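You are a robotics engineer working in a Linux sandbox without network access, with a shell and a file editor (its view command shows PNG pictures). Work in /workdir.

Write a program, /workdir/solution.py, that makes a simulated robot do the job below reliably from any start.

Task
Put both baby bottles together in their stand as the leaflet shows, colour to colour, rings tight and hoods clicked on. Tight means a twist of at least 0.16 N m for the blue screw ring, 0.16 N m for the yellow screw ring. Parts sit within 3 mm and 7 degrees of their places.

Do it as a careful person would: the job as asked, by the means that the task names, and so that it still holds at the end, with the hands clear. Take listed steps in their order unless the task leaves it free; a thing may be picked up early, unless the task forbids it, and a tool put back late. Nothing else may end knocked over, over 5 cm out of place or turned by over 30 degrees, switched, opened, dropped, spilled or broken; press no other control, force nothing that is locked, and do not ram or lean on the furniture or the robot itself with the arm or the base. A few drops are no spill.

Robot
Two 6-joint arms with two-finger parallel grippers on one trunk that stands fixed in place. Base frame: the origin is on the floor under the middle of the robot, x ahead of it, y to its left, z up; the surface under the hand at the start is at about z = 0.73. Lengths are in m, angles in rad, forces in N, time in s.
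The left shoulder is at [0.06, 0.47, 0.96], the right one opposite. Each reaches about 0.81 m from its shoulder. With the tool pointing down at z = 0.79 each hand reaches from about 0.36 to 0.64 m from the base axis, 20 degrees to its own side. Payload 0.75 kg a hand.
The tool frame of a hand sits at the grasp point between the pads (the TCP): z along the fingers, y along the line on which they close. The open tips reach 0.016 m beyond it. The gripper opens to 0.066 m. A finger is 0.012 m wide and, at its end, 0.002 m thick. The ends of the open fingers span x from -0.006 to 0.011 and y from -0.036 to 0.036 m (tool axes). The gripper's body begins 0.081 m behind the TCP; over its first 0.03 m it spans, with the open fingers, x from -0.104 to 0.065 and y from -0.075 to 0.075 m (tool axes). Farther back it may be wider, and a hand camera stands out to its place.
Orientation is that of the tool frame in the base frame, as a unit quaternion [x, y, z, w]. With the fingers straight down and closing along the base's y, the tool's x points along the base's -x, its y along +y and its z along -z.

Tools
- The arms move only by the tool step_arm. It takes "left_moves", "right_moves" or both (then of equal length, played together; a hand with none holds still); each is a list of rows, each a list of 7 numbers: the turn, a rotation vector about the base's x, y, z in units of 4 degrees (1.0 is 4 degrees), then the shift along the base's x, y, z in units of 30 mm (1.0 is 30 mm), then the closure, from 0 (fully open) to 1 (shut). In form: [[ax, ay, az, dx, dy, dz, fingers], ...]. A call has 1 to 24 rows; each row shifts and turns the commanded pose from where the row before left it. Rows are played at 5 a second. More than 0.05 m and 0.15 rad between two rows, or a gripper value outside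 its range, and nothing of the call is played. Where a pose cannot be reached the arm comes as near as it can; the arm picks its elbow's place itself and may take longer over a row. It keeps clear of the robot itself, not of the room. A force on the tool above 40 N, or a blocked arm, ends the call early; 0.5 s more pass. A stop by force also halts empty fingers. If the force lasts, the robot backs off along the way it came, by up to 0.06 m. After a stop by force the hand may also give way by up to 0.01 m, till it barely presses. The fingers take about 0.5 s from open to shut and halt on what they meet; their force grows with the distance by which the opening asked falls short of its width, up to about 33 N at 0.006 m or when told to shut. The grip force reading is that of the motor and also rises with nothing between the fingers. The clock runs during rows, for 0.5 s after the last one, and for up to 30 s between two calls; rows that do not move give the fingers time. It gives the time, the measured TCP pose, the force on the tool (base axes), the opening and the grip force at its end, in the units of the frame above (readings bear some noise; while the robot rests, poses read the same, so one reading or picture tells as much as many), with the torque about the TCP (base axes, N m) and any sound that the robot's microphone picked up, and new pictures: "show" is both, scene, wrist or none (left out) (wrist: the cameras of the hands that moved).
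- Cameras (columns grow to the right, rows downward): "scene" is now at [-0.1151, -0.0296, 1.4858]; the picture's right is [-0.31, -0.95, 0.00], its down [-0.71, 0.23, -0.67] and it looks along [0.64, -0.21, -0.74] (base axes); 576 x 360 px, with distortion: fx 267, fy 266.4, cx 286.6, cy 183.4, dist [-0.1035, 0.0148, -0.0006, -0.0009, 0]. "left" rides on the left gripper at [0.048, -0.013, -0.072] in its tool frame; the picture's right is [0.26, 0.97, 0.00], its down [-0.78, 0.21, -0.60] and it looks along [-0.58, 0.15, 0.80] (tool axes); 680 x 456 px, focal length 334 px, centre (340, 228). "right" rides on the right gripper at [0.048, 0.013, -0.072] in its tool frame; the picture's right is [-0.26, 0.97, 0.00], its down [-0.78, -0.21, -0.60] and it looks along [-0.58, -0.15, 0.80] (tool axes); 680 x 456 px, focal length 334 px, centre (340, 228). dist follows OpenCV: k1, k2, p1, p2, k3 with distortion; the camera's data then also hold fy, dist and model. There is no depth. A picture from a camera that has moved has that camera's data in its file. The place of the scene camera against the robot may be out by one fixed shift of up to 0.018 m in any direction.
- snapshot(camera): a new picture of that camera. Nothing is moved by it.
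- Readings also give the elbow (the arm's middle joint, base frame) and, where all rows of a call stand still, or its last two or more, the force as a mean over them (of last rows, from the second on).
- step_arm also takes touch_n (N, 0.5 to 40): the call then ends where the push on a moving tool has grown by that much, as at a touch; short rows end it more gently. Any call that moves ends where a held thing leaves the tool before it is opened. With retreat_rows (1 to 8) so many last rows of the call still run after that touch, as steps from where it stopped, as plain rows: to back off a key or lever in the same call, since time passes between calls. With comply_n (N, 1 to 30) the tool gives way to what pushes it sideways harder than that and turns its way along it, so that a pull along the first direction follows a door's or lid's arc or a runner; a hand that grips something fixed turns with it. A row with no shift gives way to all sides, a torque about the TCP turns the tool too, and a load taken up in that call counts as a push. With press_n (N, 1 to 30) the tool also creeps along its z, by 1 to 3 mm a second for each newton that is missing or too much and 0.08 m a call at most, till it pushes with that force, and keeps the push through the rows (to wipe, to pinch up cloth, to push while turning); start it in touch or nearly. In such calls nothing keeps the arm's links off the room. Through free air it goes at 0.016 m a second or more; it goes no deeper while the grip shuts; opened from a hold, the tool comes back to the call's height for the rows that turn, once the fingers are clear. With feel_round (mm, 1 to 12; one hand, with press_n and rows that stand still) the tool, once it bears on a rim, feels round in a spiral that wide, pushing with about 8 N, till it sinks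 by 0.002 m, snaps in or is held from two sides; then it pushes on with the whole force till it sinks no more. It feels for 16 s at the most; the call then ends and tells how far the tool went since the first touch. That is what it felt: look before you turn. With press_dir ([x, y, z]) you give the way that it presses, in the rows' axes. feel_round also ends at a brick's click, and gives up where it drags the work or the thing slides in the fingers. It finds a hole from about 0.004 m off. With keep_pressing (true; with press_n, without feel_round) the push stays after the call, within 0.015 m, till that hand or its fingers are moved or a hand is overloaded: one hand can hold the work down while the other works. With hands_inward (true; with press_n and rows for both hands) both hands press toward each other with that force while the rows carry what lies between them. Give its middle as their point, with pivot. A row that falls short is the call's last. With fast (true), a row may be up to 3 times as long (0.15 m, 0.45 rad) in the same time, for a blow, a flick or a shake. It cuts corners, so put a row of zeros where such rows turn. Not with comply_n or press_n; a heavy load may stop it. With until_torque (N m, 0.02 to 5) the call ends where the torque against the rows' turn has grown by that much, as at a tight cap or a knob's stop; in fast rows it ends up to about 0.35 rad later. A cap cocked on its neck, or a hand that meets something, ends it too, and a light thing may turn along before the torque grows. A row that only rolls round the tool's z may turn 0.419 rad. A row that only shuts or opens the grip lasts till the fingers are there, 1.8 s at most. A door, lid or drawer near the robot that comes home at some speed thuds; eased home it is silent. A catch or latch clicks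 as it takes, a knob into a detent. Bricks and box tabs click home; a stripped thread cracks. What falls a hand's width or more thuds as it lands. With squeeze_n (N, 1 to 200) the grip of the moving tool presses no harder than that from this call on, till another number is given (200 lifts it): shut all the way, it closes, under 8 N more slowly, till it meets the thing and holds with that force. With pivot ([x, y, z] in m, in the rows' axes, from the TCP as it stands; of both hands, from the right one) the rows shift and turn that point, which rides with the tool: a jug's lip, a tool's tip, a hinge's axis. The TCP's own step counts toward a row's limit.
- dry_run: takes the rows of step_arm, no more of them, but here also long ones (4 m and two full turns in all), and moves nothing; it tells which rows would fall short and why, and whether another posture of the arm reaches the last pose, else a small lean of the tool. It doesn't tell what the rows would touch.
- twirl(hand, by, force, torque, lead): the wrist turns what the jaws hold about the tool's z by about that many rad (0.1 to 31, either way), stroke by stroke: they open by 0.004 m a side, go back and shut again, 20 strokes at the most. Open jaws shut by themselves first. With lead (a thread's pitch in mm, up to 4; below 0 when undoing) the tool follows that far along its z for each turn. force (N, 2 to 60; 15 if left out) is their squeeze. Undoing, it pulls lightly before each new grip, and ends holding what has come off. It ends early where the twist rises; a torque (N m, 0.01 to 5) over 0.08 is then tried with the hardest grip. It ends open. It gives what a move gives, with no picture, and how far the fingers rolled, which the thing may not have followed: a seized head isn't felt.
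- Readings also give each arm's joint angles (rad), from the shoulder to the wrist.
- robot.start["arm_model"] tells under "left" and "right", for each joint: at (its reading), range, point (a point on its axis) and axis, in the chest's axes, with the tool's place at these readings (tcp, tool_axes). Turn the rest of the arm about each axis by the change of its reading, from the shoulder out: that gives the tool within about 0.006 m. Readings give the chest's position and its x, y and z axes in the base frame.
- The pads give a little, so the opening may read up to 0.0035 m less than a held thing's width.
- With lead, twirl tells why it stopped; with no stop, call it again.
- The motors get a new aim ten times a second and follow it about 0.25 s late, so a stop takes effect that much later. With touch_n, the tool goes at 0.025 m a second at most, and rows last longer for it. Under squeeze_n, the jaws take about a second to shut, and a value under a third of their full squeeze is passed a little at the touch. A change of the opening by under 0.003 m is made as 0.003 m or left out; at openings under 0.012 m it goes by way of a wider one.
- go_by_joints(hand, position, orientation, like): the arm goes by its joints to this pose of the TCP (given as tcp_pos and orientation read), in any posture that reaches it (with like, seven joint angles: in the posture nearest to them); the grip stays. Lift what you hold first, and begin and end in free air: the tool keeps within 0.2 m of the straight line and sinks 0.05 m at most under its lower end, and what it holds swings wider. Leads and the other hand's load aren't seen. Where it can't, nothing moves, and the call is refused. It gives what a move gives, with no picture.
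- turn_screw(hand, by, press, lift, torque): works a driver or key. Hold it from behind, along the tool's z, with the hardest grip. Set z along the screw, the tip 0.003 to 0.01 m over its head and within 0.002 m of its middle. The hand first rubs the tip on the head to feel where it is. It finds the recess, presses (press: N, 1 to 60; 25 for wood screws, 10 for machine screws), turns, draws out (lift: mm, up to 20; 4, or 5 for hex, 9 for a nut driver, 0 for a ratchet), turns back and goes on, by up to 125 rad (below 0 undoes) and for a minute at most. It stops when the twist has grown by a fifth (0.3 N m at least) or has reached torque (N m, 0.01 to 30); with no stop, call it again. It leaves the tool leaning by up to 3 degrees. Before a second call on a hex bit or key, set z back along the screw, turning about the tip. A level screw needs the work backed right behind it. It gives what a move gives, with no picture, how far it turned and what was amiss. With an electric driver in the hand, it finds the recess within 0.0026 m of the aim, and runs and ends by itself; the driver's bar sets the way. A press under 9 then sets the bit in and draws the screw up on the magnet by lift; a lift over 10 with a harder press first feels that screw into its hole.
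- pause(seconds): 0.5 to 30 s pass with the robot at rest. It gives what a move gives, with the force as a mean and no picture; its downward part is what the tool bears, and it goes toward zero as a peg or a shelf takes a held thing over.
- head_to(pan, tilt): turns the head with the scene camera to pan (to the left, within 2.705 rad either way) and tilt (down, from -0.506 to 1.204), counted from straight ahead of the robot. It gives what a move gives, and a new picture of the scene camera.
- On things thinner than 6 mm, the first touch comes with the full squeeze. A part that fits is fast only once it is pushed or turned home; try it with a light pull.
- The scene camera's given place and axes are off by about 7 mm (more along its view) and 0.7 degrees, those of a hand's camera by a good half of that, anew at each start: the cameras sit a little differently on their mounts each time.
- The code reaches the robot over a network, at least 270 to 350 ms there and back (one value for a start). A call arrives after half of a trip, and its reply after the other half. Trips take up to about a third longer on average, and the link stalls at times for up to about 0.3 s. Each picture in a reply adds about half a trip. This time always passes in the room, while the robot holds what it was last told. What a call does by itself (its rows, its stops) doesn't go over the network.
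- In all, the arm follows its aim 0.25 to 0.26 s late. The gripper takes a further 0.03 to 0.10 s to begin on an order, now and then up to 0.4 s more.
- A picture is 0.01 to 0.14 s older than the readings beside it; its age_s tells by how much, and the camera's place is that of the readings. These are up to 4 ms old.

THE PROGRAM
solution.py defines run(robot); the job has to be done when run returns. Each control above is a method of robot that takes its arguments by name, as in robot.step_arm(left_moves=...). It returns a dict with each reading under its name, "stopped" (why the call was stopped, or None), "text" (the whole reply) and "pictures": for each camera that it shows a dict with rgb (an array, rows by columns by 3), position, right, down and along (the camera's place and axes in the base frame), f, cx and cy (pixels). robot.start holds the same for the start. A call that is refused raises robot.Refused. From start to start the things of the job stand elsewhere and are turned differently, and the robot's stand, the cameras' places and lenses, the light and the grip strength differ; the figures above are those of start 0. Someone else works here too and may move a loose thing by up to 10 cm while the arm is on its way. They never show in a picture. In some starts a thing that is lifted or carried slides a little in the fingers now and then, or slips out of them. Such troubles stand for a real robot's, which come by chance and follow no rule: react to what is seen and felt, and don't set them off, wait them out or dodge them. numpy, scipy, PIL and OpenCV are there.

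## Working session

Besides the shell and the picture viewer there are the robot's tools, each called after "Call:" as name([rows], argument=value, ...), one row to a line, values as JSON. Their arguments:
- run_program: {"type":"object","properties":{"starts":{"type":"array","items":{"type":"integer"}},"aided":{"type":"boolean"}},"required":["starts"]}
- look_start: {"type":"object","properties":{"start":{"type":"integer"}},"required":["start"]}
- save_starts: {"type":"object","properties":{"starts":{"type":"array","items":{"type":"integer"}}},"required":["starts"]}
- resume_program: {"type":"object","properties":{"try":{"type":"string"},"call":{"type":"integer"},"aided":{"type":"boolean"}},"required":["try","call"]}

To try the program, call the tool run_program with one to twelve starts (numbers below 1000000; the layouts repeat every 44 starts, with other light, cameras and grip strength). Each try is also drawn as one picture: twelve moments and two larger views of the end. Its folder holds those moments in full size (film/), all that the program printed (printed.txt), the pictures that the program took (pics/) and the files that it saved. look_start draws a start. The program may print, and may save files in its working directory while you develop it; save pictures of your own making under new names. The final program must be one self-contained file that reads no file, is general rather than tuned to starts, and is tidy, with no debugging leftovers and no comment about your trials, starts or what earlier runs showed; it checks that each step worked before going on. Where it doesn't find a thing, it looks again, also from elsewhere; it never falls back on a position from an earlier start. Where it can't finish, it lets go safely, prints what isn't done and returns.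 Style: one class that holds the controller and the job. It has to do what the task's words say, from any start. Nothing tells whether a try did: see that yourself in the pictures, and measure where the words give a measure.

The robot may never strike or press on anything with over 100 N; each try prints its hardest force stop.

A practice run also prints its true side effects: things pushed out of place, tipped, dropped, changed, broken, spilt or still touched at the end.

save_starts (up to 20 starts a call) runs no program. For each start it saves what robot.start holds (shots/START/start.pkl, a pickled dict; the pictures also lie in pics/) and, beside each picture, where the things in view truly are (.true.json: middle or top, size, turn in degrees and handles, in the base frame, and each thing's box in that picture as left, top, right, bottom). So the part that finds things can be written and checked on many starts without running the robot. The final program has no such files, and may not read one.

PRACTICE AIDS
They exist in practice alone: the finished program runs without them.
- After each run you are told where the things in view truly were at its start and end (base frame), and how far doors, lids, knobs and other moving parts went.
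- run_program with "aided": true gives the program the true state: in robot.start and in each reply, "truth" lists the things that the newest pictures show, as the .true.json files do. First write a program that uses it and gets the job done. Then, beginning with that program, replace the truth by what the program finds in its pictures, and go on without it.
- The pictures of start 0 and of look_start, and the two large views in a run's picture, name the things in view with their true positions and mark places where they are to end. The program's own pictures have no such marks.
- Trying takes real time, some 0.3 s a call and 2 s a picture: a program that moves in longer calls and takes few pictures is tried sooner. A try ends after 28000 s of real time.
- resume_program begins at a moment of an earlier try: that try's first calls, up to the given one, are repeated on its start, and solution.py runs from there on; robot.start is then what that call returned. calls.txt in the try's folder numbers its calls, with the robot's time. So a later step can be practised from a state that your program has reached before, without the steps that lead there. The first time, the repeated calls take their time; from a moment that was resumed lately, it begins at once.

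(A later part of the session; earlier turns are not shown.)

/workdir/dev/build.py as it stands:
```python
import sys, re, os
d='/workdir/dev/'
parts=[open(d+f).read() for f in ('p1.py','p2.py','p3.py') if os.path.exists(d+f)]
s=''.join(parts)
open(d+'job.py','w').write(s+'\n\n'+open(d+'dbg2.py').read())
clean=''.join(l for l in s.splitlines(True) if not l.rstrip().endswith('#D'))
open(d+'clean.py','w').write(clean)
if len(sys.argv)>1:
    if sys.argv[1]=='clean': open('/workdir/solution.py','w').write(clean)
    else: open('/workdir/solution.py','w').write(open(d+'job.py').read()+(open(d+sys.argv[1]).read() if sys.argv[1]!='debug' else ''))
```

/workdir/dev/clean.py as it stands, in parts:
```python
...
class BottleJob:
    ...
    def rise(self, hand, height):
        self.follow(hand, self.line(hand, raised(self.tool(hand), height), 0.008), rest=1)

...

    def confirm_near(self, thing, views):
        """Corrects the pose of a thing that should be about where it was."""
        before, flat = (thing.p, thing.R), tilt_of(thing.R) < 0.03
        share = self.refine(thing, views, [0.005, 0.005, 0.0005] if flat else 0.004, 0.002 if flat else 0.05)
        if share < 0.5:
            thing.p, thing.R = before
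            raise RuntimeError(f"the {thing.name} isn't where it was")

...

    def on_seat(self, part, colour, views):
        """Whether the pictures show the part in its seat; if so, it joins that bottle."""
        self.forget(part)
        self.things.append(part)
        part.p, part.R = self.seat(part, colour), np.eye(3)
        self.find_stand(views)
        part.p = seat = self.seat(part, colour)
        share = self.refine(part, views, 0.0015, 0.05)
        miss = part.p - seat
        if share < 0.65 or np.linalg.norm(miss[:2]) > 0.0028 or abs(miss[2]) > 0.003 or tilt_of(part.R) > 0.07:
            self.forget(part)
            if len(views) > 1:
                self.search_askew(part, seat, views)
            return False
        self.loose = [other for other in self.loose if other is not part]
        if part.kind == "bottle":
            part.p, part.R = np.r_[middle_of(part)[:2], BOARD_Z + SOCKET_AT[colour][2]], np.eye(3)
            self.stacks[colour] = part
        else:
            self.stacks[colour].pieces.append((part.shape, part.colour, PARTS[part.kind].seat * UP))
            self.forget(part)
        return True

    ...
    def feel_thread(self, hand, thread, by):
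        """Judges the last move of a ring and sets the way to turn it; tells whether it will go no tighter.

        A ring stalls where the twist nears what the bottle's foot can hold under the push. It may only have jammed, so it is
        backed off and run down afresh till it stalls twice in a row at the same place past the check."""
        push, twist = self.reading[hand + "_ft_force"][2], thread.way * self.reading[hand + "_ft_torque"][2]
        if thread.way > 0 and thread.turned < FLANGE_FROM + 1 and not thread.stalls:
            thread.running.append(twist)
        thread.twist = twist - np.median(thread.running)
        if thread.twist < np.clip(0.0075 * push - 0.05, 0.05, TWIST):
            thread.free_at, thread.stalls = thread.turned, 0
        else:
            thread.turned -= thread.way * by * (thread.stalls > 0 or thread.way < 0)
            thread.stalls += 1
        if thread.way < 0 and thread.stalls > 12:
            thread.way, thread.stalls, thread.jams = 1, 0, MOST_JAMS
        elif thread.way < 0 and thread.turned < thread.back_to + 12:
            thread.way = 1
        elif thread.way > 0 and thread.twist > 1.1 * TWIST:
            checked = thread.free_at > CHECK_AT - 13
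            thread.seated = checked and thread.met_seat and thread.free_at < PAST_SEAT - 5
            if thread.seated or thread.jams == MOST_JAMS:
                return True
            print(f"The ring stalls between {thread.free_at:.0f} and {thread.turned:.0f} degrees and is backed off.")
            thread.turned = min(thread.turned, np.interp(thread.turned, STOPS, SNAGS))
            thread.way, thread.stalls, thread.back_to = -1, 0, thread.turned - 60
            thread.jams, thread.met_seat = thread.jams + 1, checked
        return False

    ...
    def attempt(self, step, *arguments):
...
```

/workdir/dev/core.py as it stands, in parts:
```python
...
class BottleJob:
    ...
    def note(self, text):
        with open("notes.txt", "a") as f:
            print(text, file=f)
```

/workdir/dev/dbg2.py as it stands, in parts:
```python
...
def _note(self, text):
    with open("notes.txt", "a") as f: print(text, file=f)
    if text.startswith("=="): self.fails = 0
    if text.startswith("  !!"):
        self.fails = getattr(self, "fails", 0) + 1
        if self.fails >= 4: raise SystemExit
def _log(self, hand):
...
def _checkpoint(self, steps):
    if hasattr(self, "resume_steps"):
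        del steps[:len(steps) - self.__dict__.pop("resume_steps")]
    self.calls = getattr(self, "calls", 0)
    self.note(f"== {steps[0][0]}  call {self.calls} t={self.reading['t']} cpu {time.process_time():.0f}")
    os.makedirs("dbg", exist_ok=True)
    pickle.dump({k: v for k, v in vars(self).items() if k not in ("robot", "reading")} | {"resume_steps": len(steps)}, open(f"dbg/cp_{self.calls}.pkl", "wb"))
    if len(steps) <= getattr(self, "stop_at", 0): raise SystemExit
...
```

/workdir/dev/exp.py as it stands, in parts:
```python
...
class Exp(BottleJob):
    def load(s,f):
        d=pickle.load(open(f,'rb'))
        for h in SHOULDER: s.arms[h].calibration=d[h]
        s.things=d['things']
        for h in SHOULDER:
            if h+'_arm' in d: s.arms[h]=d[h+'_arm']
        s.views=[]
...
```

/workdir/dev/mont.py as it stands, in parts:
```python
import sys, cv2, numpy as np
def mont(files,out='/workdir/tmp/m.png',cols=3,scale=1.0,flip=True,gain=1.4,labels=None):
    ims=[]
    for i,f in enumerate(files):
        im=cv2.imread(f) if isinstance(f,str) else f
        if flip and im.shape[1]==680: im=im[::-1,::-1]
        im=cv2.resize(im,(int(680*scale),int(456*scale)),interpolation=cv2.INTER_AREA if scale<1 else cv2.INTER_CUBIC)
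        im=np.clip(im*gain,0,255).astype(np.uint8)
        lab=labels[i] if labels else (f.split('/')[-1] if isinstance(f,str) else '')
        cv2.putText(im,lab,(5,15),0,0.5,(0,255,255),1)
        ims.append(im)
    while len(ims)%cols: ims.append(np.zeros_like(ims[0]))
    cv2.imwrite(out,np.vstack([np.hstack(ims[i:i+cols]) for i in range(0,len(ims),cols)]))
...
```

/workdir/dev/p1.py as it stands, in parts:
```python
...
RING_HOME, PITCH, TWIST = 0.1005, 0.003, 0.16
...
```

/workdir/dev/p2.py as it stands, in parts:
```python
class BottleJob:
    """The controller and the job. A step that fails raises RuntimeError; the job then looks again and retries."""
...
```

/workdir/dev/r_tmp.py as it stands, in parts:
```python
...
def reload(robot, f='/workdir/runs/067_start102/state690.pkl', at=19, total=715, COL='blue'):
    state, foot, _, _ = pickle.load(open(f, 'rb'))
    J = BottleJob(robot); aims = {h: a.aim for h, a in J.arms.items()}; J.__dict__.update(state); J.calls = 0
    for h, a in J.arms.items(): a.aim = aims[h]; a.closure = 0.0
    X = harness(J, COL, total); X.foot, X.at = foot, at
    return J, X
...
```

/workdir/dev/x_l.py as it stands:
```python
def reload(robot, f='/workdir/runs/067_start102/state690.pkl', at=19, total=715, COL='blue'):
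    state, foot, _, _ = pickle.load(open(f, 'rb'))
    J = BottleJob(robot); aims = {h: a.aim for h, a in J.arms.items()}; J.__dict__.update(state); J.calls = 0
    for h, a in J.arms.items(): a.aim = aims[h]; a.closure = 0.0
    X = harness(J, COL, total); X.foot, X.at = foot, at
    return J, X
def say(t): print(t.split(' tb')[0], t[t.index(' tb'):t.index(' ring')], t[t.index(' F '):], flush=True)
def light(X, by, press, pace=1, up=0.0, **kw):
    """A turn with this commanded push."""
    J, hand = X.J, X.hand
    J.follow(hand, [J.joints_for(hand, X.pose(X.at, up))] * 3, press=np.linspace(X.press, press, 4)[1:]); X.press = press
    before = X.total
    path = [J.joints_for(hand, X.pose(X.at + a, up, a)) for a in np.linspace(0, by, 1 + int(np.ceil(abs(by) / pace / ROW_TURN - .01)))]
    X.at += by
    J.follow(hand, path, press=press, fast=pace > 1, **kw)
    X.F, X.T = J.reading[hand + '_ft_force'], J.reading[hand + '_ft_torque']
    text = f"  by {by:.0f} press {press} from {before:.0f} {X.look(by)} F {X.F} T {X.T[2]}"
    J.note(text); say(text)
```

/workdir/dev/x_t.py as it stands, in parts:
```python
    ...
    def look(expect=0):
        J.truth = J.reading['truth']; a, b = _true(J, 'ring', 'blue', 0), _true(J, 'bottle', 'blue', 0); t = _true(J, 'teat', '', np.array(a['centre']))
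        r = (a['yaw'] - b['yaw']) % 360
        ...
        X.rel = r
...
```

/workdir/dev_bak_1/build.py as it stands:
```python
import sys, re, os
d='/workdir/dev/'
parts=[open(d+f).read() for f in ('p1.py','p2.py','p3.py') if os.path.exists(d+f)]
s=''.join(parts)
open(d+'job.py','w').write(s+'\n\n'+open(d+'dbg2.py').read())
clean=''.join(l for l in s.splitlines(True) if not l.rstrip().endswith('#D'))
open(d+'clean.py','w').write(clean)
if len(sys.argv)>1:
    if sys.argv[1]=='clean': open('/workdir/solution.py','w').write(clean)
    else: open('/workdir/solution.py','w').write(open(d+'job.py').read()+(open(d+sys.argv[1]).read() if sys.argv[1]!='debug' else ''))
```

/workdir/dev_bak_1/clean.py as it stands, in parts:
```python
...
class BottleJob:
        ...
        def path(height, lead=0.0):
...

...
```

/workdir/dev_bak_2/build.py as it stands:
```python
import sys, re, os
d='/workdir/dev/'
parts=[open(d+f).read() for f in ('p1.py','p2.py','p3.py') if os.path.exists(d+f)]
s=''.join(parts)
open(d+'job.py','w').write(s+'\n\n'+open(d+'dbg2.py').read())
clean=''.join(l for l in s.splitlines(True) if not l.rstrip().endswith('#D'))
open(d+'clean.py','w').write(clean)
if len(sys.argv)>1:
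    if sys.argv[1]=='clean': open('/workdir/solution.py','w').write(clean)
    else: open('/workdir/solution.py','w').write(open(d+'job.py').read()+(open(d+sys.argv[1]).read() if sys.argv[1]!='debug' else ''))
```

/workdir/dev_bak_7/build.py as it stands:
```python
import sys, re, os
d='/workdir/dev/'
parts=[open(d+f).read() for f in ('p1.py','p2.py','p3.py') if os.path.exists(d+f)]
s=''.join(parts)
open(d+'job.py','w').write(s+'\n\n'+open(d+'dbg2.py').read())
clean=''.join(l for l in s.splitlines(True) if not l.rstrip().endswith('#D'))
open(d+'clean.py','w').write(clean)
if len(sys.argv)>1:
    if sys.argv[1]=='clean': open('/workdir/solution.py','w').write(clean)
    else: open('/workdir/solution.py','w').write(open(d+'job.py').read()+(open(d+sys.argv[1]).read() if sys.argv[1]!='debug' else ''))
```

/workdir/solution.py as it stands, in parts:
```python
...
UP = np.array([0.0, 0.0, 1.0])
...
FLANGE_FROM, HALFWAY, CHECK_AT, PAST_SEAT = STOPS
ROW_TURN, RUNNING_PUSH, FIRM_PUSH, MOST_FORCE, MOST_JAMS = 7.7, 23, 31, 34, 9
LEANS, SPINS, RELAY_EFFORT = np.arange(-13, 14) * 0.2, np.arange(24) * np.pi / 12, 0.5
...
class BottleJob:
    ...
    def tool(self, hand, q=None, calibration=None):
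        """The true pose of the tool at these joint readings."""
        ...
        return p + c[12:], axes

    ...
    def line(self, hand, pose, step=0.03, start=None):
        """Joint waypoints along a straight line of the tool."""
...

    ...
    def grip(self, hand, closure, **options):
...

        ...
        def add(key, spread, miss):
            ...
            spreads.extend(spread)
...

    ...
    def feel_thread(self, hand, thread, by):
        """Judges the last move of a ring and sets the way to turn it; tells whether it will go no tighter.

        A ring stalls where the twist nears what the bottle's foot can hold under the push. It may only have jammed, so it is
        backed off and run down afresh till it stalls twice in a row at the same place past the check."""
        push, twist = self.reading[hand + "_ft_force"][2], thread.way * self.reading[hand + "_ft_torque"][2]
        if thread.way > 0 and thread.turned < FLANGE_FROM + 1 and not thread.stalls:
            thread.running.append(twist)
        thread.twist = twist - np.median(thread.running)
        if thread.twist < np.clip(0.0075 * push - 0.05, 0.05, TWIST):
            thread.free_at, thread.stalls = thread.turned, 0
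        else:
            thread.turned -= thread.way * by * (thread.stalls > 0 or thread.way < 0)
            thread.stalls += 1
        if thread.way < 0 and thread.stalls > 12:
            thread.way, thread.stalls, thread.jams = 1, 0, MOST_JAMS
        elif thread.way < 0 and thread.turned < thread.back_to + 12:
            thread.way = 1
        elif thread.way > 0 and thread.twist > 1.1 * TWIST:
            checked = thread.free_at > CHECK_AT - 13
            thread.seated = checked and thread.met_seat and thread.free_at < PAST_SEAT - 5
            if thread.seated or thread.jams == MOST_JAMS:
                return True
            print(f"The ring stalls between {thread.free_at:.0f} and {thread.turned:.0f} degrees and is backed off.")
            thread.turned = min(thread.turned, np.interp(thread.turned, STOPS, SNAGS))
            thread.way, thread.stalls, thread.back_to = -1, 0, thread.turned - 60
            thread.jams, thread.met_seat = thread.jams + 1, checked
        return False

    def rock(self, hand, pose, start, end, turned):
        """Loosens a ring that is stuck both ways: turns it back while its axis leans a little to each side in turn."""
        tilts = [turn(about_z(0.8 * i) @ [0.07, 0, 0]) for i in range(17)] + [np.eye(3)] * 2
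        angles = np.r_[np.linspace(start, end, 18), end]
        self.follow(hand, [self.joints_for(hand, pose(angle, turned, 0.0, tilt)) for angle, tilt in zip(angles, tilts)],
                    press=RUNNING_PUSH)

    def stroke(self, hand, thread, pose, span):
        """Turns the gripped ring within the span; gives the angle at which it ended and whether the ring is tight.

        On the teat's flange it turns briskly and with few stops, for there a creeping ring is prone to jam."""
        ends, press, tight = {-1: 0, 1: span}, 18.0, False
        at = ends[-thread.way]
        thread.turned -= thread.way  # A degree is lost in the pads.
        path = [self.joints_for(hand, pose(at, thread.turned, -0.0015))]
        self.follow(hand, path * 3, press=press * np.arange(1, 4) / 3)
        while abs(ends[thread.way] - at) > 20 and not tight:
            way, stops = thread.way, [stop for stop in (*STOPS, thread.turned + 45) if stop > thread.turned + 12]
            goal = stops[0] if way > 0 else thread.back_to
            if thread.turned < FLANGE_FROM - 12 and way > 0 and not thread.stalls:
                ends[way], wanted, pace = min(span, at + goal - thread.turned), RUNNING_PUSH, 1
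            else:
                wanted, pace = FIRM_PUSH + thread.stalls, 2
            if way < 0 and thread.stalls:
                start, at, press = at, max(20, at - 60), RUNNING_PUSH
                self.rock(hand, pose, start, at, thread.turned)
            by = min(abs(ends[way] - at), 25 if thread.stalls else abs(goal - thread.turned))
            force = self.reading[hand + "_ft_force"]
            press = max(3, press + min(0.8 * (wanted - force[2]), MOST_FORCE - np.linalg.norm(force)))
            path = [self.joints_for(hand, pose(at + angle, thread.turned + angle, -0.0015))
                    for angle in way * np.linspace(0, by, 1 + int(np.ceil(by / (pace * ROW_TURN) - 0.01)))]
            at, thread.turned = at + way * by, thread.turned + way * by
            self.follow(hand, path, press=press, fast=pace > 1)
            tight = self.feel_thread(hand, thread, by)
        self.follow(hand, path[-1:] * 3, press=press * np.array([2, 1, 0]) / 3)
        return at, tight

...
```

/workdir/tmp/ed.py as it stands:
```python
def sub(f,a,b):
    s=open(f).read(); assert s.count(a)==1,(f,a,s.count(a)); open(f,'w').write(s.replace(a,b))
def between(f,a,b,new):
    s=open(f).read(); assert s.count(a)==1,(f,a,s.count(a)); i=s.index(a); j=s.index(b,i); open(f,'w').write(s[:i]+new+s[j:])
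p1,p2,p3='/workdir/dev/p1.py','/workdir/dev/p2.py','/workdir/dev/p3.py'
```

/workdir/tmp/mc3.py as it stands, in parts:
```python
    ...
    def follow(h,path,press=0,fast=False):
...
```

```bash
cd /workdir && python3 tmp/cj.py runs/059_start21 runs/059_start9 2>&1 | cut -c1-250 | head -30; cut -c1-170 runs/070_start102/printed.txt | head -70
```

```text
059_start21 blue tb0 36 608 712*[rb175 tb35] 684*[rb203 tb35] 639 714*[rb173 tb35] 714*[rb173 tb34] 669*[rb218 tb35] 654 800 854*[rb33 tb33] 772*[rb115 tb33] 727 863 863*[rb24 tb32] 743*[rb144 tb32] 728 867 816*[rb71 tb33] 788 856*[rb31 tb33] 744 866
059_start21 yellow tb0 271 595 787 859*[rb110 tb270] 860
059_start9 blue tb0 81 641 710*[rb302 tb82] 648*[rb4 tb83] 589 694 795 850*[rb162 tb79] 849 850 849
059_start9 yellow tb0 174 641 747 840*[rb309 tb174] 864*[rb285 tb173] 864 864
by 3 p 20 total 715 b -131 tb 95 t111 z [0.848, 0.871] 0.86 teat [0.854, 0.903] [3.2, 4.5, 23.0] 0.29 -0.15
by 3 p 20 total 718 b -131 tb 95 t111 z [0.848, 0.871] 0.86 teat [0.854, 0.904] [0.8, 1.1, 21.3] 0.09 -0.04
by 3 p 20 total 721 b -131 tb 95 t111 z [0.848, 0.871] 0.86 teat [0.854, 0.904] [-1.3, -2.2, 22.1] 0.12 0.0
by 3 p 20 total 724 b -131 tb 95 t111 z [0.848, 0.871] 0.86 teat [0.854, 0.904] [-2.0, -3.7, 21.9] 0.13 0.06
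by -3 p 20 total 722 b -131 tb 95 t111 z [0.848, 0.871] 0.86 teat [0.854, 0.903] [0.9, 1.3, 24.5] -0.15 0.08
by -3 p 20 total 719 b -131 tb 95 t111 z [0.848, 0.87] 0.859 teat [0.854, 0.903] [4.4, 6.9, 26.6] -0.17 0.13
by -3 p 20 total 715 b -131 tb 95 t000 z [0.848, 0.87] 0.859 teat [0.854, 0.903] [5.6, 7.9, 26.7] -0.15 0.06
by -3 p 20 total 713 b -131 tb 95 t000 z [0.849, 0.87] 0.859 teat [0.854, 0.903] [4.1, 6.6, 27.1] -0.17 0.08
by 3 p 0 total 716 b -130 tb 95 t000 z [0.849, 0.87] 0.86 teat [0.854, 0.903] [-1.5, -0.8, 2.4] 0.06 -0.09
by 3 p 0 total 719 b -130 tb 95 t000 z [0.849, 0.87] 0.86 teat [0.854, 0.903] [-2.7, -4.2, 0.7] 0.08 -0.07
by 3 p 0 total 722 b -130 tb 94 t000 z [0.849, 0.87] 0.859 teat [0.854, 0.903] [-5.3, -6.1, 0.9] 0.1 -0.06
by 3 p 0 total 725 b -130 tb 94 t000 z [0.849, 0.87] 0.859 teat [0.854, 0.903] [-5.2, -7.6, 1.8] 0.08 -0.08
by -3 p 0 total 722 b -130 tb 95 t000 z [0.849, 0.87] 0.859 teat [0.854, 0.903] [-0.5, 1.5, 3.2] -0.11 0.02
by -3 p 0 total 719 b -130 tb 95 t000 z [0.849, 0.87] 0.859 teat [0.854, 0.903] [1.4, 2.4, 6.4] -0.09 0.09
by -3 p 0 total 716 b -130 tb 95 t000 z [0.849, 0.87] 0.86 teat [0.854, 0.903] [1.9, 3.9, 4.7] -0.07 0.04
by -3 p 0 total 713 b -130 tb 95 t000 z [0.849, 0.87] 0.86 teat [0.854, 0.903] [3.5, 4.5, 6.4] -0.09 0.06
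by 3 p 10 total 716 b -130 tb 95 t000 z [0.849, 0.87] 0.859 teat [0.854, 0.903] [-0.4, 1.0, 11.3] 0.07 -0.12
by 3 p 10 total 719 b -130 tb 95 t111 z [0.849, 0.87] 0.859 teat [0.854, 0.903] [3.4, 3.2, 13.8] 0.08 -0.04
by 3 p 10 total 722 b -130 tb 95 t111 z [0.849, 0.87] 0.859 teat [0.854, 0.903] [-1.0, -2.4, 12.7] 0.05 -0.01
by 3 p 10 total 725 b -130 tb 95 t111 z [0.849, 0.87] 0.859 teat [0.854, 0.903] [-1.6, -1.8, 12.1] 0.11 0.0
by -3 p 10 total 722 b -130 tb 95 t111 z [0.849, 0.87] 0.859 teat [0.854, 0.903] [1.8, 3.6, 14.6] -0.11 0.1
by -3 p 10 total 719 b -130 tb 95 t000 z [0.849, 0.87] 0.859 teat [0.854, 0.903] [2.6, 3.9, 14.7] -0.1 0.07
by -3 p 10 total 716 b -130 tb 95 t000 z [0.849, 0.87] 0.859 teat [0.854, 0.903] [2.8, 4.4, 15.0] -0.12 0.06
by -3 p 10 total 713 b -130 tb 95 t000 z [0.849, 0.87] 0.859 teat [0.854, 0.903] [2.9, 4.3, 14.2] -0.1 0.08
by 3 p 26 total 716 b -130 tb 95 t111 z [0.848, 0.871] 0.86 teat [0.853, 0.904] [4.5, 5.7, 31.2] 0.06 0.04
by 3 p 26 total 719 b -130 tb 95 t111 z [0.848, 0.871] 0.86 teat [0.854, 0.904] [2.4, 2.9, 32.0] 0.07 0.04
by 3 p 26 total 722 b -130 tb 95 t121 z [0.848, 0.871] 0.86 teat [0.854, 0.904] [-1.8, -3.1, 28.3] 0.16 0.08
by 3 p 26 total 725 b -130 tb 94 t222 z [0.848, 0.871] 0.86 teat [0.853, 0.904] [-1.4, -4.3, 27.1] 0.16 0.06
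by -3 p 26 total 722 b -131 tb 95 t222 z [0.848, 0.871] 0.86 teat [0.853, 0.904] [-1.0, -2.2, 29.3] -0.11 0.14
by -3 p 26 total 719 b -130 tb 95 t111 z [0.848, 0.871] 0.86 teat [0.854, 0.904] [5.9, 8.8, 32.6] -0.16 0.15
by -3 p 26 total 716 b -130 tb 95 t111 z [0.848, 0.871] 0.859 teat [0.853, 0.903] [4.2, 6.9, 33.9] -0.2 0.07
by -3 p 26 total 713 b -130 tb 95 t111 z [0.848, 0.87] 0.859 teat [0.853, 0.903] [7.5, 9.5, 32.0] -0.08 -0.15
by 7 p 0 total 719 b -130 tb 95 t000 z [0.849, 0.87] 0.86 teat [0.854, 0.903] [-6.5, -6.9, 2.4] 0.08 -0.11
by 7 p 0 total 726 b -130 tb 95 t000 z [0.849, 0.87] 0.859 teat [0.854, 0.903] [-5.5, -7.7, 1.1] 0.06 -0.13
by 7 p 22 total 734 b -130 tb 95 t111 z [0.848, 0.871] 0.859 teat [0.853, 0.904] [-2.0, -4.9, 24.6] 0.13 0.1
by 7 p 22 total 741 b -130 tb 95 t111 z [0.848, 0.871] 0.859 teat [0.853, 0.904] [-2.1, -4.7, 24.5] 0.16 0.1
by 7 p 0 total 747 b -130 tb 95 t000 z [0.849, 0.87] 0.859 teat [0.854, 0.903] [-4.6, -8.5, 2.3] 0.1 -0.06
by 7 p 0 total 754 b -130 tb 95 t000 z [0.849, 0.87] 0.859 teat [0.854, 0.903] [-5.3, -9.2, 1.5] 0.07 -0.04
regrip total 754 b -130 tb 95 t000 z [0.849, 0.87] 0.859 teat [0.854, 0.903]
by 7 p 0 total 761 b -130 tb 95 t000 z [0.849, 0.87] 0.859 teat [0.854, 0.903] [-3.9, -4.2, 1.8] 0.11 -0.09
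by 7 p 0 total 768 b -130 tb 95 t000 z [0.848, 0.87] 0.859 teat [0.854, 0.903] [-4.6, -4.8, 2.1] 0.17 -0.03
by 7 p 22 total 776 b -130 tb 95 t111 z [0.848, 0.87] 0.859 teat [0.853, 0.903] [-0.8, -4.8, 24.5] 0.13 0.06
by 7 p 22 total 783 b -130 tb 95 t111 z [0.848, 0.87] 0.859 teat [0.853, 0.903] [-1.8, -6.3, 24.6] 0.17 -0.01
by 7 p 0 total 784 b -134 tb 95 t000 z [0.849, 0.87] 0.859 teat [0.854, 0.903] [-4.7, -9.1, 1.5] 0.75 -0.55
by 7 p 0 total 784 b -141 tb 95 t000 z [0.848, 0.87] 0.859 teat [0.854, 0.903] [-3.8, -9.5, 2.3] 0.57 -0.51
regrip total 785 b -140 tb 94 t000 z [0.848, 0.87] 0.859 teat [0.854, 0.903]
by 7 p 0 total 789 b -141 tb 95 t000 z [0.848, 0.87] 0.859 teat [0.854, 0.903] [-2.8, -4.0, 2.5] 0.66 -0.52
by 7 p 0 total 794 b -141 tb 94 t111 z [0.848, 0.87] 0.859 teat [0.854, 0.903] [-3.2, -7.2, 2.1] 0.84 -0.58
by 7 p 22 total 803 b -141 tb 94 t222 z [0.847, 0.871] 0.859 teat [0.853, 0.904] [1.5, -2.2, 23.2] 0.17 -0.05
by 7 p 22 total 811 b -141 tb 94 t222 z [0.847, 0.871] 0.859 teat [0.853, 0.904] [-0.1, -4.8, 24.4] 0.2 -0.11
by 7 p 0 total 810 b -142 tb 95 t000 z [0.848, 0.87] 0.859 teat [0.854, 0.903] [-3.2, -7.0, 2.0] 0.41 -0.32
by 7 p 0 total 810 b -142 tb 94 t111 z [0.848, 0.87] 0.859 teat [0.854, 0.903] [-2.3, -8.5, 1.0] 0.69 -0.48
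regrip total 810 b -142 tb 95 t111 z [0.848, 0.87] 0.859 teat [0.854, 0.903]
by 5 p 0 total 810 b -142 tb 94 t111 z [0.848, 0.87] 0.859 teat [0.854, 0.903] [-1.9, -2.6, 1.2] 0.37 -0.36
by 5 p 0 total 810 b -142 tb 94 t111 z [0.848, 0.87] 0.859 teat [0.854, 0.904] [-3.2, -4.9, 0.8] 0.33 -0.31
by 5 p 0 total 811 b -142 tb 94 t111 z [0.848, 0.871] 0.859 teat [0.854, 0.904] [-2.9, -5.9, 2.1] 0.44 -0.33
by 5 p 0 total 810 b -143 tb 95 t222 z [0.848, 0.872] 0.86 teat [0.854, 0.905] [-0.7, -3.2, 0.9] 0.06 -0.03
Traceback (most recent call last):
  File "solution.py", line 1650, in run
    for by in (5,) * 6: X.move(by, 0)
                        ~~~~~~^^^^^^^
  File "solution.py", line 1630, in move
    J.follow('right', [J.joints_for('right', X.rp(X.at + by * (k + 1) / n)) for k in range(n)], press=press); X.at += by
    ~~~~~~~~^^^^^^^^^^^^^^^^^^^^^^^^^^^^^^^^^^^^^^^^^^^^^^^^^^^^^^^^^^^^^^^^^^^^^^^^^^^^^^^^^^^^^^^^^^^^^^^^
  File "solution.py", line 623, in follow
    raise RuntimeError(f"the {hand} arm stopped short: {self.reading['stopped'] or 'out of reach'}")
```

```bash
cd /workdir && python3 - <<'EOF'
import sys; sys.path.insert(0,'/workdir/tmp')
from ed import *
sub(p3,"        if thread.twist < np.clip(0.0075 * push - 0.05, 0.05, TWIST):","        if thread.twist < np.clip(0.0075 * push - 0.05, 0.05, TWIST) or thread.way < 0 and thread.met_seat:")
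sub(p3,"-1, 0, thread.turned - 60","-1, 0, thread.turned - (25 if checked else 60)")
EOF
python3 dev/build.py clean; time python3 tmp/mc3.py | tail -22
```

```text
The ring stalls between 690 and 785 degrees and is backed off.
   true 654 count 660 F 33 T -0.14 rows 5 fast True stroke 11
   true 684 count 690 F 24 T 0.09 rows 5 fast False stroke 11
   true 714 count 785 F 29 T 0.31 rows 8 fast True stroke 12
The ring stalls between 690 and 785 degrees and is backed off.
   true 654 count 660 F 29 T -0.19 rows 5 fast True stroke 12
   true 684 count 690 F 24 T 0.08 rows 5 fast False stroke 12
   true 779 count 785 F 30 T 0.07 rows 8 fast True stroke 13
   true 821 count 828 F 27 T 0.12 rows 4 fast True stroke 13
   true 864 count 875 F 29 T 0.36 rows 5 fast True stroke 14
The ring stalls between 828 and 875 degrees and is backed off.
   true 839 count 835 F 29 T -0.25 rows 3 fast True stroke 14
   true 864 count 875 F 31 T 0.32 rows 4 fast True stroke 14
The blue ring is tight after some 875 degrees; its twist has grown by 0.23 N m.
53.9 0.025  | ok 1.000 1.000 str 17.1 jams 1.00 calls 53 | ok 0.980 0.967 str 18.0 jams 1.31 calls 57 | ok 0.927 0.873 str 21.6 jams 2.81 calls 71
53.9 0.04  | ok 1.000 1.000 str 17.2 jams 1.01 calls 54 | ok 0.987 0.980 str 18.0 jams 1.29 calls 57 | ok 0.933 0.887 str 21.3 jams 2.67 calls 70
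92.4 0.025  | ok 1.000 1.000 str 10.1 jams 1.00 calls 33 | ok 0.993 0.973 str 10.6 jams 1.33 calls 36 | ok 0.967 0.913 str 11.8 jams 2.09 calls 42
92.4 0.04  | ok 1.000 1.000 str 10.1 jams 1.02 calls 33 | ok 0.993 0.973 str 10.6 jams 1.33 calls 36 | ok 0.933 0.867 str 11.9 jams 2.06 calls 42
138.6 0.025  | ok 1.000 1.000 str 7.0 jams 1.01 calls 24 | ok 0.987 0.967 str 7.6 jams 1.51 calls 28 | ok 0.913 0.853 str 8.8 jams 2.45 calls 35
138.6 0.04  | ok 1.000 1.000 str 7.0 jams 1.02 calls 24 | ok 0.993 0.973 str 7.7 jams 1.57 calls 28 | ok 0.887 0.827 str 8.7 jams 2.45 calls 35
200.2 0.025  | ok 1.000 1.000 str 5.0 jams 1.00 calls 19 | ok 0.993 0.980 str 5.4 jams 1.40 calls 21 | ok 0.953 0.920 str 6.8 jams 2.55 calls 30
200.2 0.04  | ok 1.000 1.000 str 5.1 jams 1.07 calls 20 | ok 0.993 0.980 str 5.5 jams 1.45 calls 22 | ok 0.933 0.893 str 6.6 jams 2.48 calls 29
real	0m30.828s
user	0m30.595s
sys	0m0.051s
```

```bash
cd /workdir && cat > dev/r_l7.py <<'EOF'
def run(robot):
    J, X = reload(robot)
    print(X.look())
    J.threads = BottleJob(robot).threads
    t = J.threads['blue']; t.turned = t.free_at = 690.0; t.running = [0.1, 0.12, 0.11]
    J.rise(X.hand, 0.04)
    J.attempt(J.tighten, 'blue')
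    print(X.look(140))
EOF
cat dev/x_g.py dev/x_l.py dev/r_l7.py > dev/r_tmp.py; python3 dev/build.py r_tmp.py
```

```text
(no output)
```

Call:
resume_program(try="067_start102", call=360, aided=true)

```text
start 102: the program ran to its end; ended at 1291 s after 155 calls; force stops 1, the hardest at 40 N; side effects: none; picture: runs/075_start102/film.png
truly, at the start (base frame, m): blue baby bottle middle [0.477, 0.161, 0.796], turned 175.0 degrees; bottle teat middle [0.562, 0.082, 0.764], turned -117.0 degrees; yellow baby bottle middle [0.555, -0.167, 0.796], turned -117.0 degrees; bottle teat middle [0.539, -0.072, 0.764], turned 110.0 degrees; blue screw ring middle [0.32, -0.263, 0.75], turned -150.0 degrees; blue bottle hood middle [0.385, 0.225, 0.764], turned -180.0 degrees; yellow screw ring middle [0.301, 0.132, 0.75], turned 91.0 degrees; yellow bottle hood middle [0.324, -0.074, 0.764], turned 53.0 degrees; green draining board middle [0.42, -0.015, 0.735], turned -90.0 degrees; bottle stand middle [0.45, -0.015, 0.759], turned -90.0 degrees
truly, at the end (base frame, m): blue baby bottle middle [0.447, 0.043, 0.804], turned -92.0 degrees; bottle teat middle [0.447, 0.042, 0.878], turned 3.0 degrees; yellow baby bottle middle [0.449, -0.068, 0.804], turned -100.0 degrees; bottle teat middle [0.45, -0.068, 0.878], turned -38.0 degrees; blue screw ring middle [0.447, 0.043, 0.859], turned -10.0 degrees; blue bottle hood middle [0.385, 0.225, 0.764], turned -180.0 degrees; yellow screw ring middle [0.301, 0.132, 0.75], turned 91.0 degrees; yellow bottle hood middle [0.324, -0.074, 0.764], turned 53.0 degrees; bottle stand middle [0.448, -0.013, 0.759], turned -89.0 degrees; green draining board middle [0.42, -0.015, 0.735], turned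 -90.0 degrees; bottle leaflet middle [0.729, -0.068, 0.863], turned -88.0 degrees
stroke left 0.2 138.6
total 715 spin 0 tb 95 t000 ring [0.449, 0.042, 0.86] teat [0.449, 0.042, 0.878] bottle [0.449, 0.042]
The ring stalls between 785 and 828 degrees and is backed off.
Trouble: the left arm stopped short: stopped in row 3 (left hand): the force on the tool passed its limit at 40 N (the readings are from after the stop); the commanded pose is now the measured one
The ring stalls between 759 and 785 degrees and is backed off.
The ring stalls between 690 and 785 degrees and is backed off.
The ring stalls between 875 and 920 degrees and is backed off.
The blue ring is tight after some 875 degrees; its twist has grown by 0.30 N m.
total 857 spin -39 tb 95 t000 ring [0.447, 0.043, 0.859] teat [0.447, 0.042, 0.878] bottle [0.447, 0.043]
```

```bash
cd /workdir; grep -E "^== tighten|stroke|turn -?[0-9]|count|  ring |!!|rock" runs/075*/notes.txt | cut -c1-220
```

```text
   stroke left lean 0.20 heading 0.39 span 139
   count 690 off [-1.  -1.   0.4] TRUE z 0.849 rel 224 bottle -131.0 [0.449, 0.042, 0.804] stand yaw -90.0
      turn 96 F [-0.2, 1.0, 21.1] -> [-5.5, 3.7, 27.8] T [-0.02, -0.27, 0.12] want 31 press 26 count 785 rise 0.01 stalls 0 TRUE z 0.848 rel 211 bottle 144.0 [0
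      turn 43 F [-5.5, 3.7, 27.8] -> [-8.3, 5.1, 29.5] T [0.18, -0.2, 0.42] want 31 press 28 count 819 rise 0.31 stalls 0 TRUE z 0.848 rel 206 bottle 107.0 [0
  !! the left arm stopped short: stopped in row 3 (left hand): the force on the tool passed its limit at 40 N (the readings are from after the stop); the commanded pose is now the measured one t=967.6 calls=20
   stroke left lean 0.20 heading 0.53 span 154
   count 759 off [ 0.8 -0.1 -0. ] TRUE z 0.849 rel 208 bottle 109.0 [0.449, 0.041, 0.804] stand yaw -90.0
      turn -1 F [6.3, -6.6, 24.1] -> [9.1, -9.4, 30.8] T [0.05, -0.07, -0.24] want 31 press 24 count 759 rise 0.13 stalls 0 TRUE z 0.848 rel 208 bottle 109.0 [0
   count 759 off [-3.  -1.1  1.1] TRUE z 0.849 rel 208 bottle 110.0 [0.448, 0.041, 0.804] stand yaw -90.0
      turn 27 F [-1.0, 3.5, 23.5] -> [6.9, -8.3, 31.3] T [0.42, 0.01, 0.32] want 31 press 24 count 720 rise 0.21 stalls 0 TRUE z 0.848 rel 208 bottle 87.0 [0.
      turn -27 F [6.9, -8.3, 31.3] -> [-5.4, 9.0, 25.1] T [0.02, -0.17, -0.34] want 31 press 24 count 720 rise 0.23 stalls 1 TRUE z 0.848 rel 208 bottle 111.0 [0
   count 720 off [0.  1.7 0.4] TRUE z 0.849 rel 208 bottle 112.0 [0.449, 0.042, 0.804] stand yaw -90.0
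      rock -60 F [6.0, -6.4, 30.9]
      turn -25 F [6.0, -6.4, 30.9] -> [3.3, -2.7, 29.4] T [0.17, 0.02, -0.36] want 32 press 24 count 721 rise 0.25 stalls 2 TRUE z 0.848 rel 208 bottle -163.0 [
      rock -49 F [4.9, -6.6, 30.7]
      turn -20 F [4.9, -6.6, 30.7] -> [-6.7, 10.0, 27.1] T [0.1, 0.0, -0.36] want 33 press 25 count 721 rise 0.25 stalls 3 TRUE z 0.848 rel 210 bottle -95.0 [0
   count 721 off [-0.1  1.7  0.4] TRUE z 0.849 rel 209 bottle -94.0 [0.449, 0.043, 0.804] stand yaw -90.0
      rock -60 F [6.8, -6.2, 29.1]
      turn -25 F [6.8, -6.2, 29.1] -> [4.1, -4.3, 31.5] T [0.04, 0.07, -0.4] want 34 press 26 count 722 rise 0.29 stalls 4 TRUE z 0.848 rel 209 bottle -12.0 [0
      rock -49 F [6.2, -6.0, 28.7]
      turn -20 F [6.2, -6.0, 28.7] -> [-6.8, 10.2, 29.2] T [-0.02, -0.01, -0.37] want 35 press 27 count 722 rise 0.26 stalls 5 TRUE z 0.848 rel 209 bottle 57.0 [0.
   count 722 off [-0.5  1.   0.1] TRUE z 0.849 rel 209 bottle 56.0 [0.448, 0.042, 0.804] stand yaw -89.0
      rock -60 F [5.8, -4.9, 29.7]
      turn -25 F [5.8, -4.9, 29.7] -> [4.7, -4.3, 33.9] T [-0.06, 0.34, -0.36] want 36 press 26 count 723 rise 0.25 stalls 6 TRUE z 0.848 rel 218 bottle 127.0 [0
      rock -49 F [5.5, -5.5, 29.3]
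      turn -20 F [5.5, -5.5, 29.3] -> [-5.8, 8.8, 27.1] T [-0.24, -0.09, -0.38] want 37 press 27 count 723 rise 0.27 stalls 7 TRUE z 0.848 rel 218 bottle -165.0 [
   count 723 off [-0.8  1.5  0.6] TRUE z 0.849 rel 217 bottle -164.0 [0.448, 0.042, 0.804] stand yaw -89.0
      rock -60 F [6.1, -6.5, 29.4]
      turn -25 F [6.1, -6.5, 29.4] -> [3.1, -2.7, 32.8] T [-0.07, 0.21, -0.18] want 38 press 26 count 699 rise 0.07 stalls 0 TRUE z 0.849 rel 278 bottle -140.0 [
      turn -39 F [3.1, -2.7, 32.8] -> [-5.5, 7.3, 26.9] T [-0.1, 0.08, -0.19] want 31 press 25 count 660 rise 0.08 stalls 0 TRUE z 0.849 rel 316 bottle -138.0 [
      turn 30 F [-5.5, 7.3, 26.9] -> [5.2, -5.3, 29.5] T [0.12, 0.18, 0.07] want 23 press 22 count 690 rise -0.04 stalls 0 TRUE z 0.849 rel 287 bottle -138.0 [
   count 690 off [-1.1 -0.9  0.8] TRUE z 0.85 rel 287 bottle -139.0 [0.449, 0.041, 0.804] stand yaw -89.0
      turn 96 F [5.7, -5.6, 25.4] -> [-0.8, -1.3, 26.3] T [-0.04, 0.0, 0.27] want 31 press 22 count 785 rise 0.17 stalls 1 TRUE z 0.848 rel 225 bottle -174.0 [
      turn 25 F [-0.8, -1.3, 26.3] -> [-6.6, 4.0, 29.0] T [0.06, -0.12, 0.39] want 32 press 27 count 720 rise 0.29 stalls 0 TRUE z 0.848 rel 224 bottle 161.0 [0
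      turn -60 F [-6.6, 4.0, 29.0] -> [3.5, -3.9, 30.1] T [-0.11, -0.05, -0.37] want 31 press 29 count 720 rise 0.27 stalls 1 TRUE z 0.848 rel 224 bottle -140.0 [
      rock -41 F [6.9, -6.7, 29.2]
      turn -20 F [6.9, -6.7, 29.2] -> [-7.1, 8.8, 26.2] T [-0.25, -0.26, -0.35] want 32 press 25 count 720 rise 0.24 stalls 2 TRUE z 0.849 rel 224 bottle -81.0 [0
   count 720 off [-1.   1.7  0.1] TRUE z 0.849 rel 224 bottle -80.0 [0.448, 0.043, 0.804] stand yaw -89.0
      rock -60 F [6.1, -6.4, 30.7]
      turn -25 F [6.1, -6.4, 30.7] -> [0.5, -0.5, 31.1] T [-0.1, 0.1, -0.18] want 33 press 25 count 696 rise 0.07 stalls 0 TRUE z 0.849 rel 287 bottle -58.0 [0
      turn -36 F [0.5, -0.5, 31.1] -> [-5.6, 7.0, 25.5] T [-0.16, 0.01, -0.18] want 31 press 25 count 660 rise 0.07 stalls 0 TRUE z 0.849 rel 322 bottle -57.0 [0
      turn 30 F [-5.6, 7.0, 25.5] -> [5.3, -6.1, 30.6] T [0.05, 0.13, 0.09] want 23 press 23 count 690 rise -0.01 stalls 0 TRUE z 0.849 rel 293 bottle -57.0 [0
   count 690 off [-2.3 -0.6  1. ] TRUE z 0.85 rel 293 bottle -57.0 [0.448, 0.042, 0.804] stand yaw -89.0
      turn 96 F [5.9, -5.1, 23.9] -> [-4.7, 4.0, 22.8] T [0.01, -0.36, 0.08] want 31 press 24 count 785 rise -0.02 stalls 0 TRUE z 0.848 rel 196 bottle -58.0 [0
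      turn 45 F [-4.7, 4.0, 22.8] -> [-9.1, 4.5, 28.3] T [0.15, -0.55, 0.15] want 31 press 30 count 830 rise 0.05 stalls 0 TRUE z 0.848 rel 152 bottle -60.0 [0
   count 830 off [-2.8 -1.   0.4] TRUE z 0.849 rel 153 bottle -60.0 [0.447, 0.041, 0.804] stand yaw -89.0
      turn 46 F [-1.7, 3.1, 23.3] -> [8.6, -9.7, 29.5] T [0.03, 0.09, 0.11] want 31 press 24 count 875 rise 0.01 stalls 0 TRUE z 0.848 rel 109 bottle -60.0 [0
      turn 45 F [8.6, -9.7, 29.5] -> [5.1, -7.0, 28.0] T [-0.2, 0.12, 0.32] want 31 press 25 count 860 rise 0.22 stalls 0 TRUE z 0.847 rel 82 bottle -78.0 [0.
      turn -25 F [5.1, -7.0, 28.0] -> [8.5, -8.4, 33.5] T [-0.12, 0.25, -0.13] want 31 press 28 count 835 rise 0.03 stalls 0 TRUE z 0.848 rel 102 bottle -74.0 [0
      turn 40 F [8.5, -8.4, 33.5] -> [-6.4, 3.8, 27.9] T [0.0, 0.02, 0.4] want 31 press 26 count 875 rise 0.30 stalls 1 TRUE z 0.847 rel 82 bottle -93.0 [0.
   ring 0.91 height 100.5 -> 101.0 TRUE z 0.849 rel 82 bottle -92.0 [0.447, 0.043, 0.804] stand yaw -89.0
```

```bash
cd /workdir; python3 - <<'EOF'
import sys; sys.path.insert(0,'/workdir/tmp')
from ed import *
s=open(p3).read()
print(s[s.index("    def confirm_near"):s.index("    def on_seat")])
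EOF
grep -h "Trouble" runs/0[2-7]*/printed.txt | sed -E 's/(blue|yellow|tan) //; s/stopped in row.*/force/' | sort | uniq -c | sort -rn | head -30; grep -l "slipped out" runs/*/printed.txt
```

```text
    def confirm_near(self, thing, views):
        """Corrects the pose of a thing that should be about where it was."""
        before, flat = (thing.p, thing.R), tilt_of(thing.R) < 0.03
        share = self.refine(thing, views, [0.005, 0.005, 0.0005] if flat else 0.004, 0.002 if flat else 0.05)
        self.note(f"      near {thing.name} {share:.2f} moved {np.round((thing.p - before[0]) * 1000, 1)}")  #D
        self.sketch(views[-1], "near")  #D
        if share < 0.5:
            thing.p, thing.R = before
            raise RuntimeError(f"the {thing.name} isn't where it was")

    def close_on(self, hand, hold, pose, axis, tries):
        """Shuts the fingers, again a little up or down the axis while they catch the wrong width."""
        for attempt in range(tries):
            if attempt:
                self.grip(hand, 0.0)
                pose = pose[0] + 0.0025 * np.sign(error) * axis, pose[1]
                self.settle(hand, pose, level=0.0016)
            error = self.grip(hand, 1.0, squeeze_n=hold.squeeze) - hold.width
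            self.note(f"      gripped {error + hold.width:.4f} {self.reading[hand + '_finger_force']}")  #D
            if -0.008 < error < 0.002:
                return
            if error < -0.9 * hold.width:
                break
        raise RuntimeError(f"the {hand} hand's fingers didn't close on their part")

    def pick(self, part, hand, grasp, hold):
        arm = self.arms[hand]
        height = highest(part) + 0.034 - compose((part.p, part.R), grasp)[0][2]
        self.travel(hand, raised(compose((part.p, part.R), grasp), height + 0.015))
        self.confirm_near(part, [self.hand_view(hand)])
        pose = compose((part.p, part.R), grasp)
        self.settle(hand, raised(pose, height), within=0.002)
        if not self.lower(hand, pose, height, 0.001, lag=0.009):
            raise RuntimeError(f"the {hand} hand met something over the {part.name}")
        self.close_on(hand, hold, pose, part.R[:, 2], 3 if part.kind == "teat" else 1)
        arm.load, arm.hold, arm.taken_at, arm.origin = part, hold, grasp[0][2], (part.p, part.R)
        arm.grasp = (self.tool(hand)[0] - part.p) @ part.R * [1, 0, 1], grasp[1]
        self.rise(hand, 0.025)
        self.inspect(hand)
        self.check_hold(hand)

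    def set_down(self, hand, frame):
        pose = compose(frame, self.arms[hand].grasp)
        self.settle(hand, raised(pose, 0.025), within=0.004)
        self.lower(hand, pose, 0.025, 0.003)
        self.let_go(hand)

    def set_aside(self, hand, frame):
        part = self.arms[hand].load
        self.travel(hand, raised(compose(frame, self.arms[hand].grasp), 0.05))
        self.inspect(hand)
        self.set_down(hand, frame)
        part.p, part.R = frame

    def unload(self, hand):
        """Sets the held part down by feel, on the nearest good spot or else where it came from."""
        arm = self.arms[hand]
        choices = [(99, arm.origin)]
        for spot in self.spots(arm.load, True):
            (cost,), (frame,) = self.efforts([self.held_grip(hand)], spot, self.others(arm.load))
            choices.append((cost + 2 * tilt_of(spot[1]) + 3 * np.linalg.norm(spot[0] - self.tool(hand)[0]), frame))
        frame = min(choices, key=lambda choice: choice[0])[1]
        self.travel(hand, raised(compose(frame, arm.grasp), 0.04))
        self.set_down(hand, frame)

    def deliver(self, hand, colour, axes):
        """Lines the held part up over its seat, by eye, and lets it go once it has sunk into it.

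        Where it meets a rim it is lifted and tried again, a little aside. A ring that has sunk is never lifted, for its
        thread may have taken."""
        arm = self.arms[hand]
        part, kind, self.sounds, aside = arm.load, PARTS[arm.load.kind], "", 0

        def pose(height):
            return compose((self.seat(part, colour) + aside + height * UP, axes), arm.grasp)

        def lined_up(height, within, tilt):
            miss = part.p - self.seat(part, colour) - aside - height * UP
            self.note(f"      lined up {height} {np.round(miss * 1000, 1)} tilt {tilt_of(part.R):.3f} {self.true_offset(part, colour)}")  #D
            return np.linalg.norm(miss[:2]) < within and abs(miss[2]) < 0.0033 and tilt_of(part.R) < tilt

        def hover(height, within):
            self.settle(hand, pose(height), invert(arm.grasp)[0], within)
            views.append(self.inspect(hand))
            return self.find_stand(views[-4:])

        views = self.look_beside(hand, pose(kind.clear))
        self.check_hold(hand)
        seen = self.find_stand(views)
        self.travel(hand, pose(kind.clear + 0.024))
        if not hover(kind.clear, 0.004) and not seen:
            self.check_stand(views[-1:])
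        for aim in kind.aims:
            aside = about_z(bearing(hand, part.p))[:, :2] @ aim / 1000
            for _ in range(3):
                hover(kind.gap, kind.within)
                if lined_up(kind.gap, 1.5 * kind.within, 0.05):
                    break
            sunk = self.lower(hand, pose(0), kind.gap, 0.0015)
            if sunk and (part.kind == "ring" or self.inspect(hand) and lined_up(0, 0.005, 0.12)):
                self.let_go(hand)
                return self.on_seat(part, colour, [self.hand_view(hand)]) or self.on_seat(part, colour, self.study(part.p))
            self.rise(hand, 0.012)
            views.clear()
        self.rise(hand, kind.clear)
        raise RuntimeError(f"the {part.name} didn't go into its seat")


     53 Trouble: the stand isn't where it was
     12 Trouble: the bottle isn't where it was
      7 Trouble: the left arm stopped short: force
      7 Trouble: no grip brings the teat to its place
      6 Trouble: the right hand met something on its way down
      6 Trouble: the hood didn't go into its seat
      5 Trouble: the teat isn't where it was
      5 Trouble: the teat isn't seen clearly in the fingers
      5 Trouble: the right arm stopped short: force
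      4 Trouble: the ring isn't where it was
      4 Trouble: the right arm stopped short: out of reach
      3 Trouble: there is no room for the ring
      3 Trouble: the ring didn't go into its seat
      3 Trouble: the right hand was held up on its way
      3 Trouble: the left hand's fingers didn't close on their part
      3 Trouble: the hood isn't seen clearly in the fingers
      3 Trouble: the bottle isn't seen clearly in the fingers
      3 Trouble: no grip brings the ring to its place
      2 Trouble: the teat didn't go into its seat
      2 Trouble: the right hand's fingers didn't close on their part
      2 Trouble: the hood isn't where it was
      1 Trouble: the ring slid in the fingers
      1 Trouble: the ring isn't tight
      1 Trouble: the right hand met something over the hood
      1 Trouble: the left arm stopped short: out of reach
      1 Trouble: the bottle slid in the fingers
```

```bash
cd /workdir && python3 - <<'EOF'
import sys; sys.path.insert(0,'/workdir/tmp')
from ed import *
sub(p3,'''            press = max(3, press + min(0.8 * (wanted - force[2]), MOST_FORCE - np.linalg.norm(force)))
''','''            press += min(0.8 * (wanted - force[2]), MOST_FORCE - np.linalg.norm(force))
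            press = np.clip(press, 3, MOST_FORCE if way > 0 else BACKING_PUSH)
''')
sub(p3,"start, at, press = at, max(20, at - 60), RUNNING_PUSH","start, at = at, max(20, at - 60)")
sub(p3,'''zip(angles, tilts)],
                    press=RUNNING_PUSH)''','''zip(angles, tilts)],
                    press=BACKING_PUSH)''')
sub(p1,"ROW_TURN, RUNNING_PUSH, FIRM_PUSH, MOST_FORCE, MOST_JAMS = 7.7, 23, 31, 34, 9","ROW_TURN, MOST_JAMS = 7.7, 9\nRUNNING_PUSH, FIRM_PUSH, BACKING_PUSH, MOST_FORCE = 23, 31, 24, 34")
sub(p3,"thread.way < 0 and thread.stalls > 12","thread.way < 0 and thread.stalls > 20")
EOF
python3 dev/build.py clean; python3 tmp/mc3.py | tail -8; cp solution.py dev/final_v2.py
cat > dev/r_drop.py <<'EOF'
def run(robot):
    J = BottleJob(robot); done = set()
    travel = J.travel
    def dropping(hand, goal):
        arm = J.arms[hand]
        if arm.load and arm.load.kind not in done:
            done.add(arm.load.kind)
            p, R = J.tool(hand)
            J.follow(hand, J.line(hand, (p + 0.04 * UP, R), 0.015), rest=1)
            J.note(f"  ** dropping {arm.load.name}"); print('** drop', arm.load.name)
            J.grip(hand, 0.0); J.follow(hand, J.line(hand, (p + 0.13 * UP, R), 0.03), rest=3); J.grip(hand, 1.0)
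        return travel(hand, goal)
    J.travel = dropping
    J.checkpoint = lambda steps: (steps.__setitem__(slice(None), [s for s in steps if 'yellow' not in s[0]] or [('end', lambda: None)]), _checkpoint(J, steps))
    d = J.__dict__
    import pickle as pk
    real = pk.dump
    pk.dump = lambda obj, f: real({k: v for k, v in obj.items() if not callable(v)} if isinstance(obj, dict) else obj, f)
    try: J.run()
    except SystemExit: print('debug stop')
EOF
sed -i 's/if self.fails >= 4: raise SystemExit/if self.fails >= 7: raise SystemExit/' dev/dbg2.py
python3 dev/build.py r_drop.py
```

```text
53.9 0.025  | ok 1.000 1.000 str 17.1 jams 1.00 calls 53 | ok 0.980 0.967 str 18.0 jams 1.31 calls 57 | ok 0.933 0.880 str 21.6 jams 2.80 calls 71
53.9 0.04  | ok 1.000 1.000 str 17.2 jams 1.01 calls 54 | ok 0.987 0.980 str 18.0 jams 1.29 calls 57 | ok 0.933 0.887 str 21.4 jams 2.68 calls 71
92.4 0.025  | ok 1.000 1.000 str 10.1 jams 1.00 calls 33 | ok 0.993 0.980 str 10.6 jams 1.33 calls 36 | ok 0.973 0.927 str 11.9 jams 2.08 calls 42
92.4 0.04  | ok 1.000 1.000 str 10.1 jams 1.02 calls 33 | ok 0.993 0.973 str 10.7 jams 1.33 calls 36 | ok 0.933 0.873 str 12.0 jams 2.09 calls 42
138.6 0.025  | ok 1.000 1.000 str 7.0 jams 1.01 calls 24 | ok 0.987 0.967 str 7.6 jams 1.52 calls 28 | ok 0.927 0.867 str 8.9 jams 2.49 calls 35
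138.6 0.04  | ok 1.000 1.000 str 7.0 jams 1.03 calls 24 | ok 0.993 0.973 str 7.7 jams 1.58 calls 28 | ok 0.900 0.840 str 8.9 jams 2.52 calls 36
200.2 0.025  | ok 1.000 1.000 str 5.0 jams 1.00 calls 19 | ok 0.993 0.980 str 5.4 jams 1.40 calls 21 | ok 0.947 0.907 str 6.9 jams 2.59 calls 30
200.2 0.04  | ok 1.000 1.000 str 5.1 jams 1.10 calls 20 | ok 0.993 0.980 str 5.5 jams 1.47 calls 22 | ok 0.927 0.880 str 6.7 jams 2.55 calls 30
```

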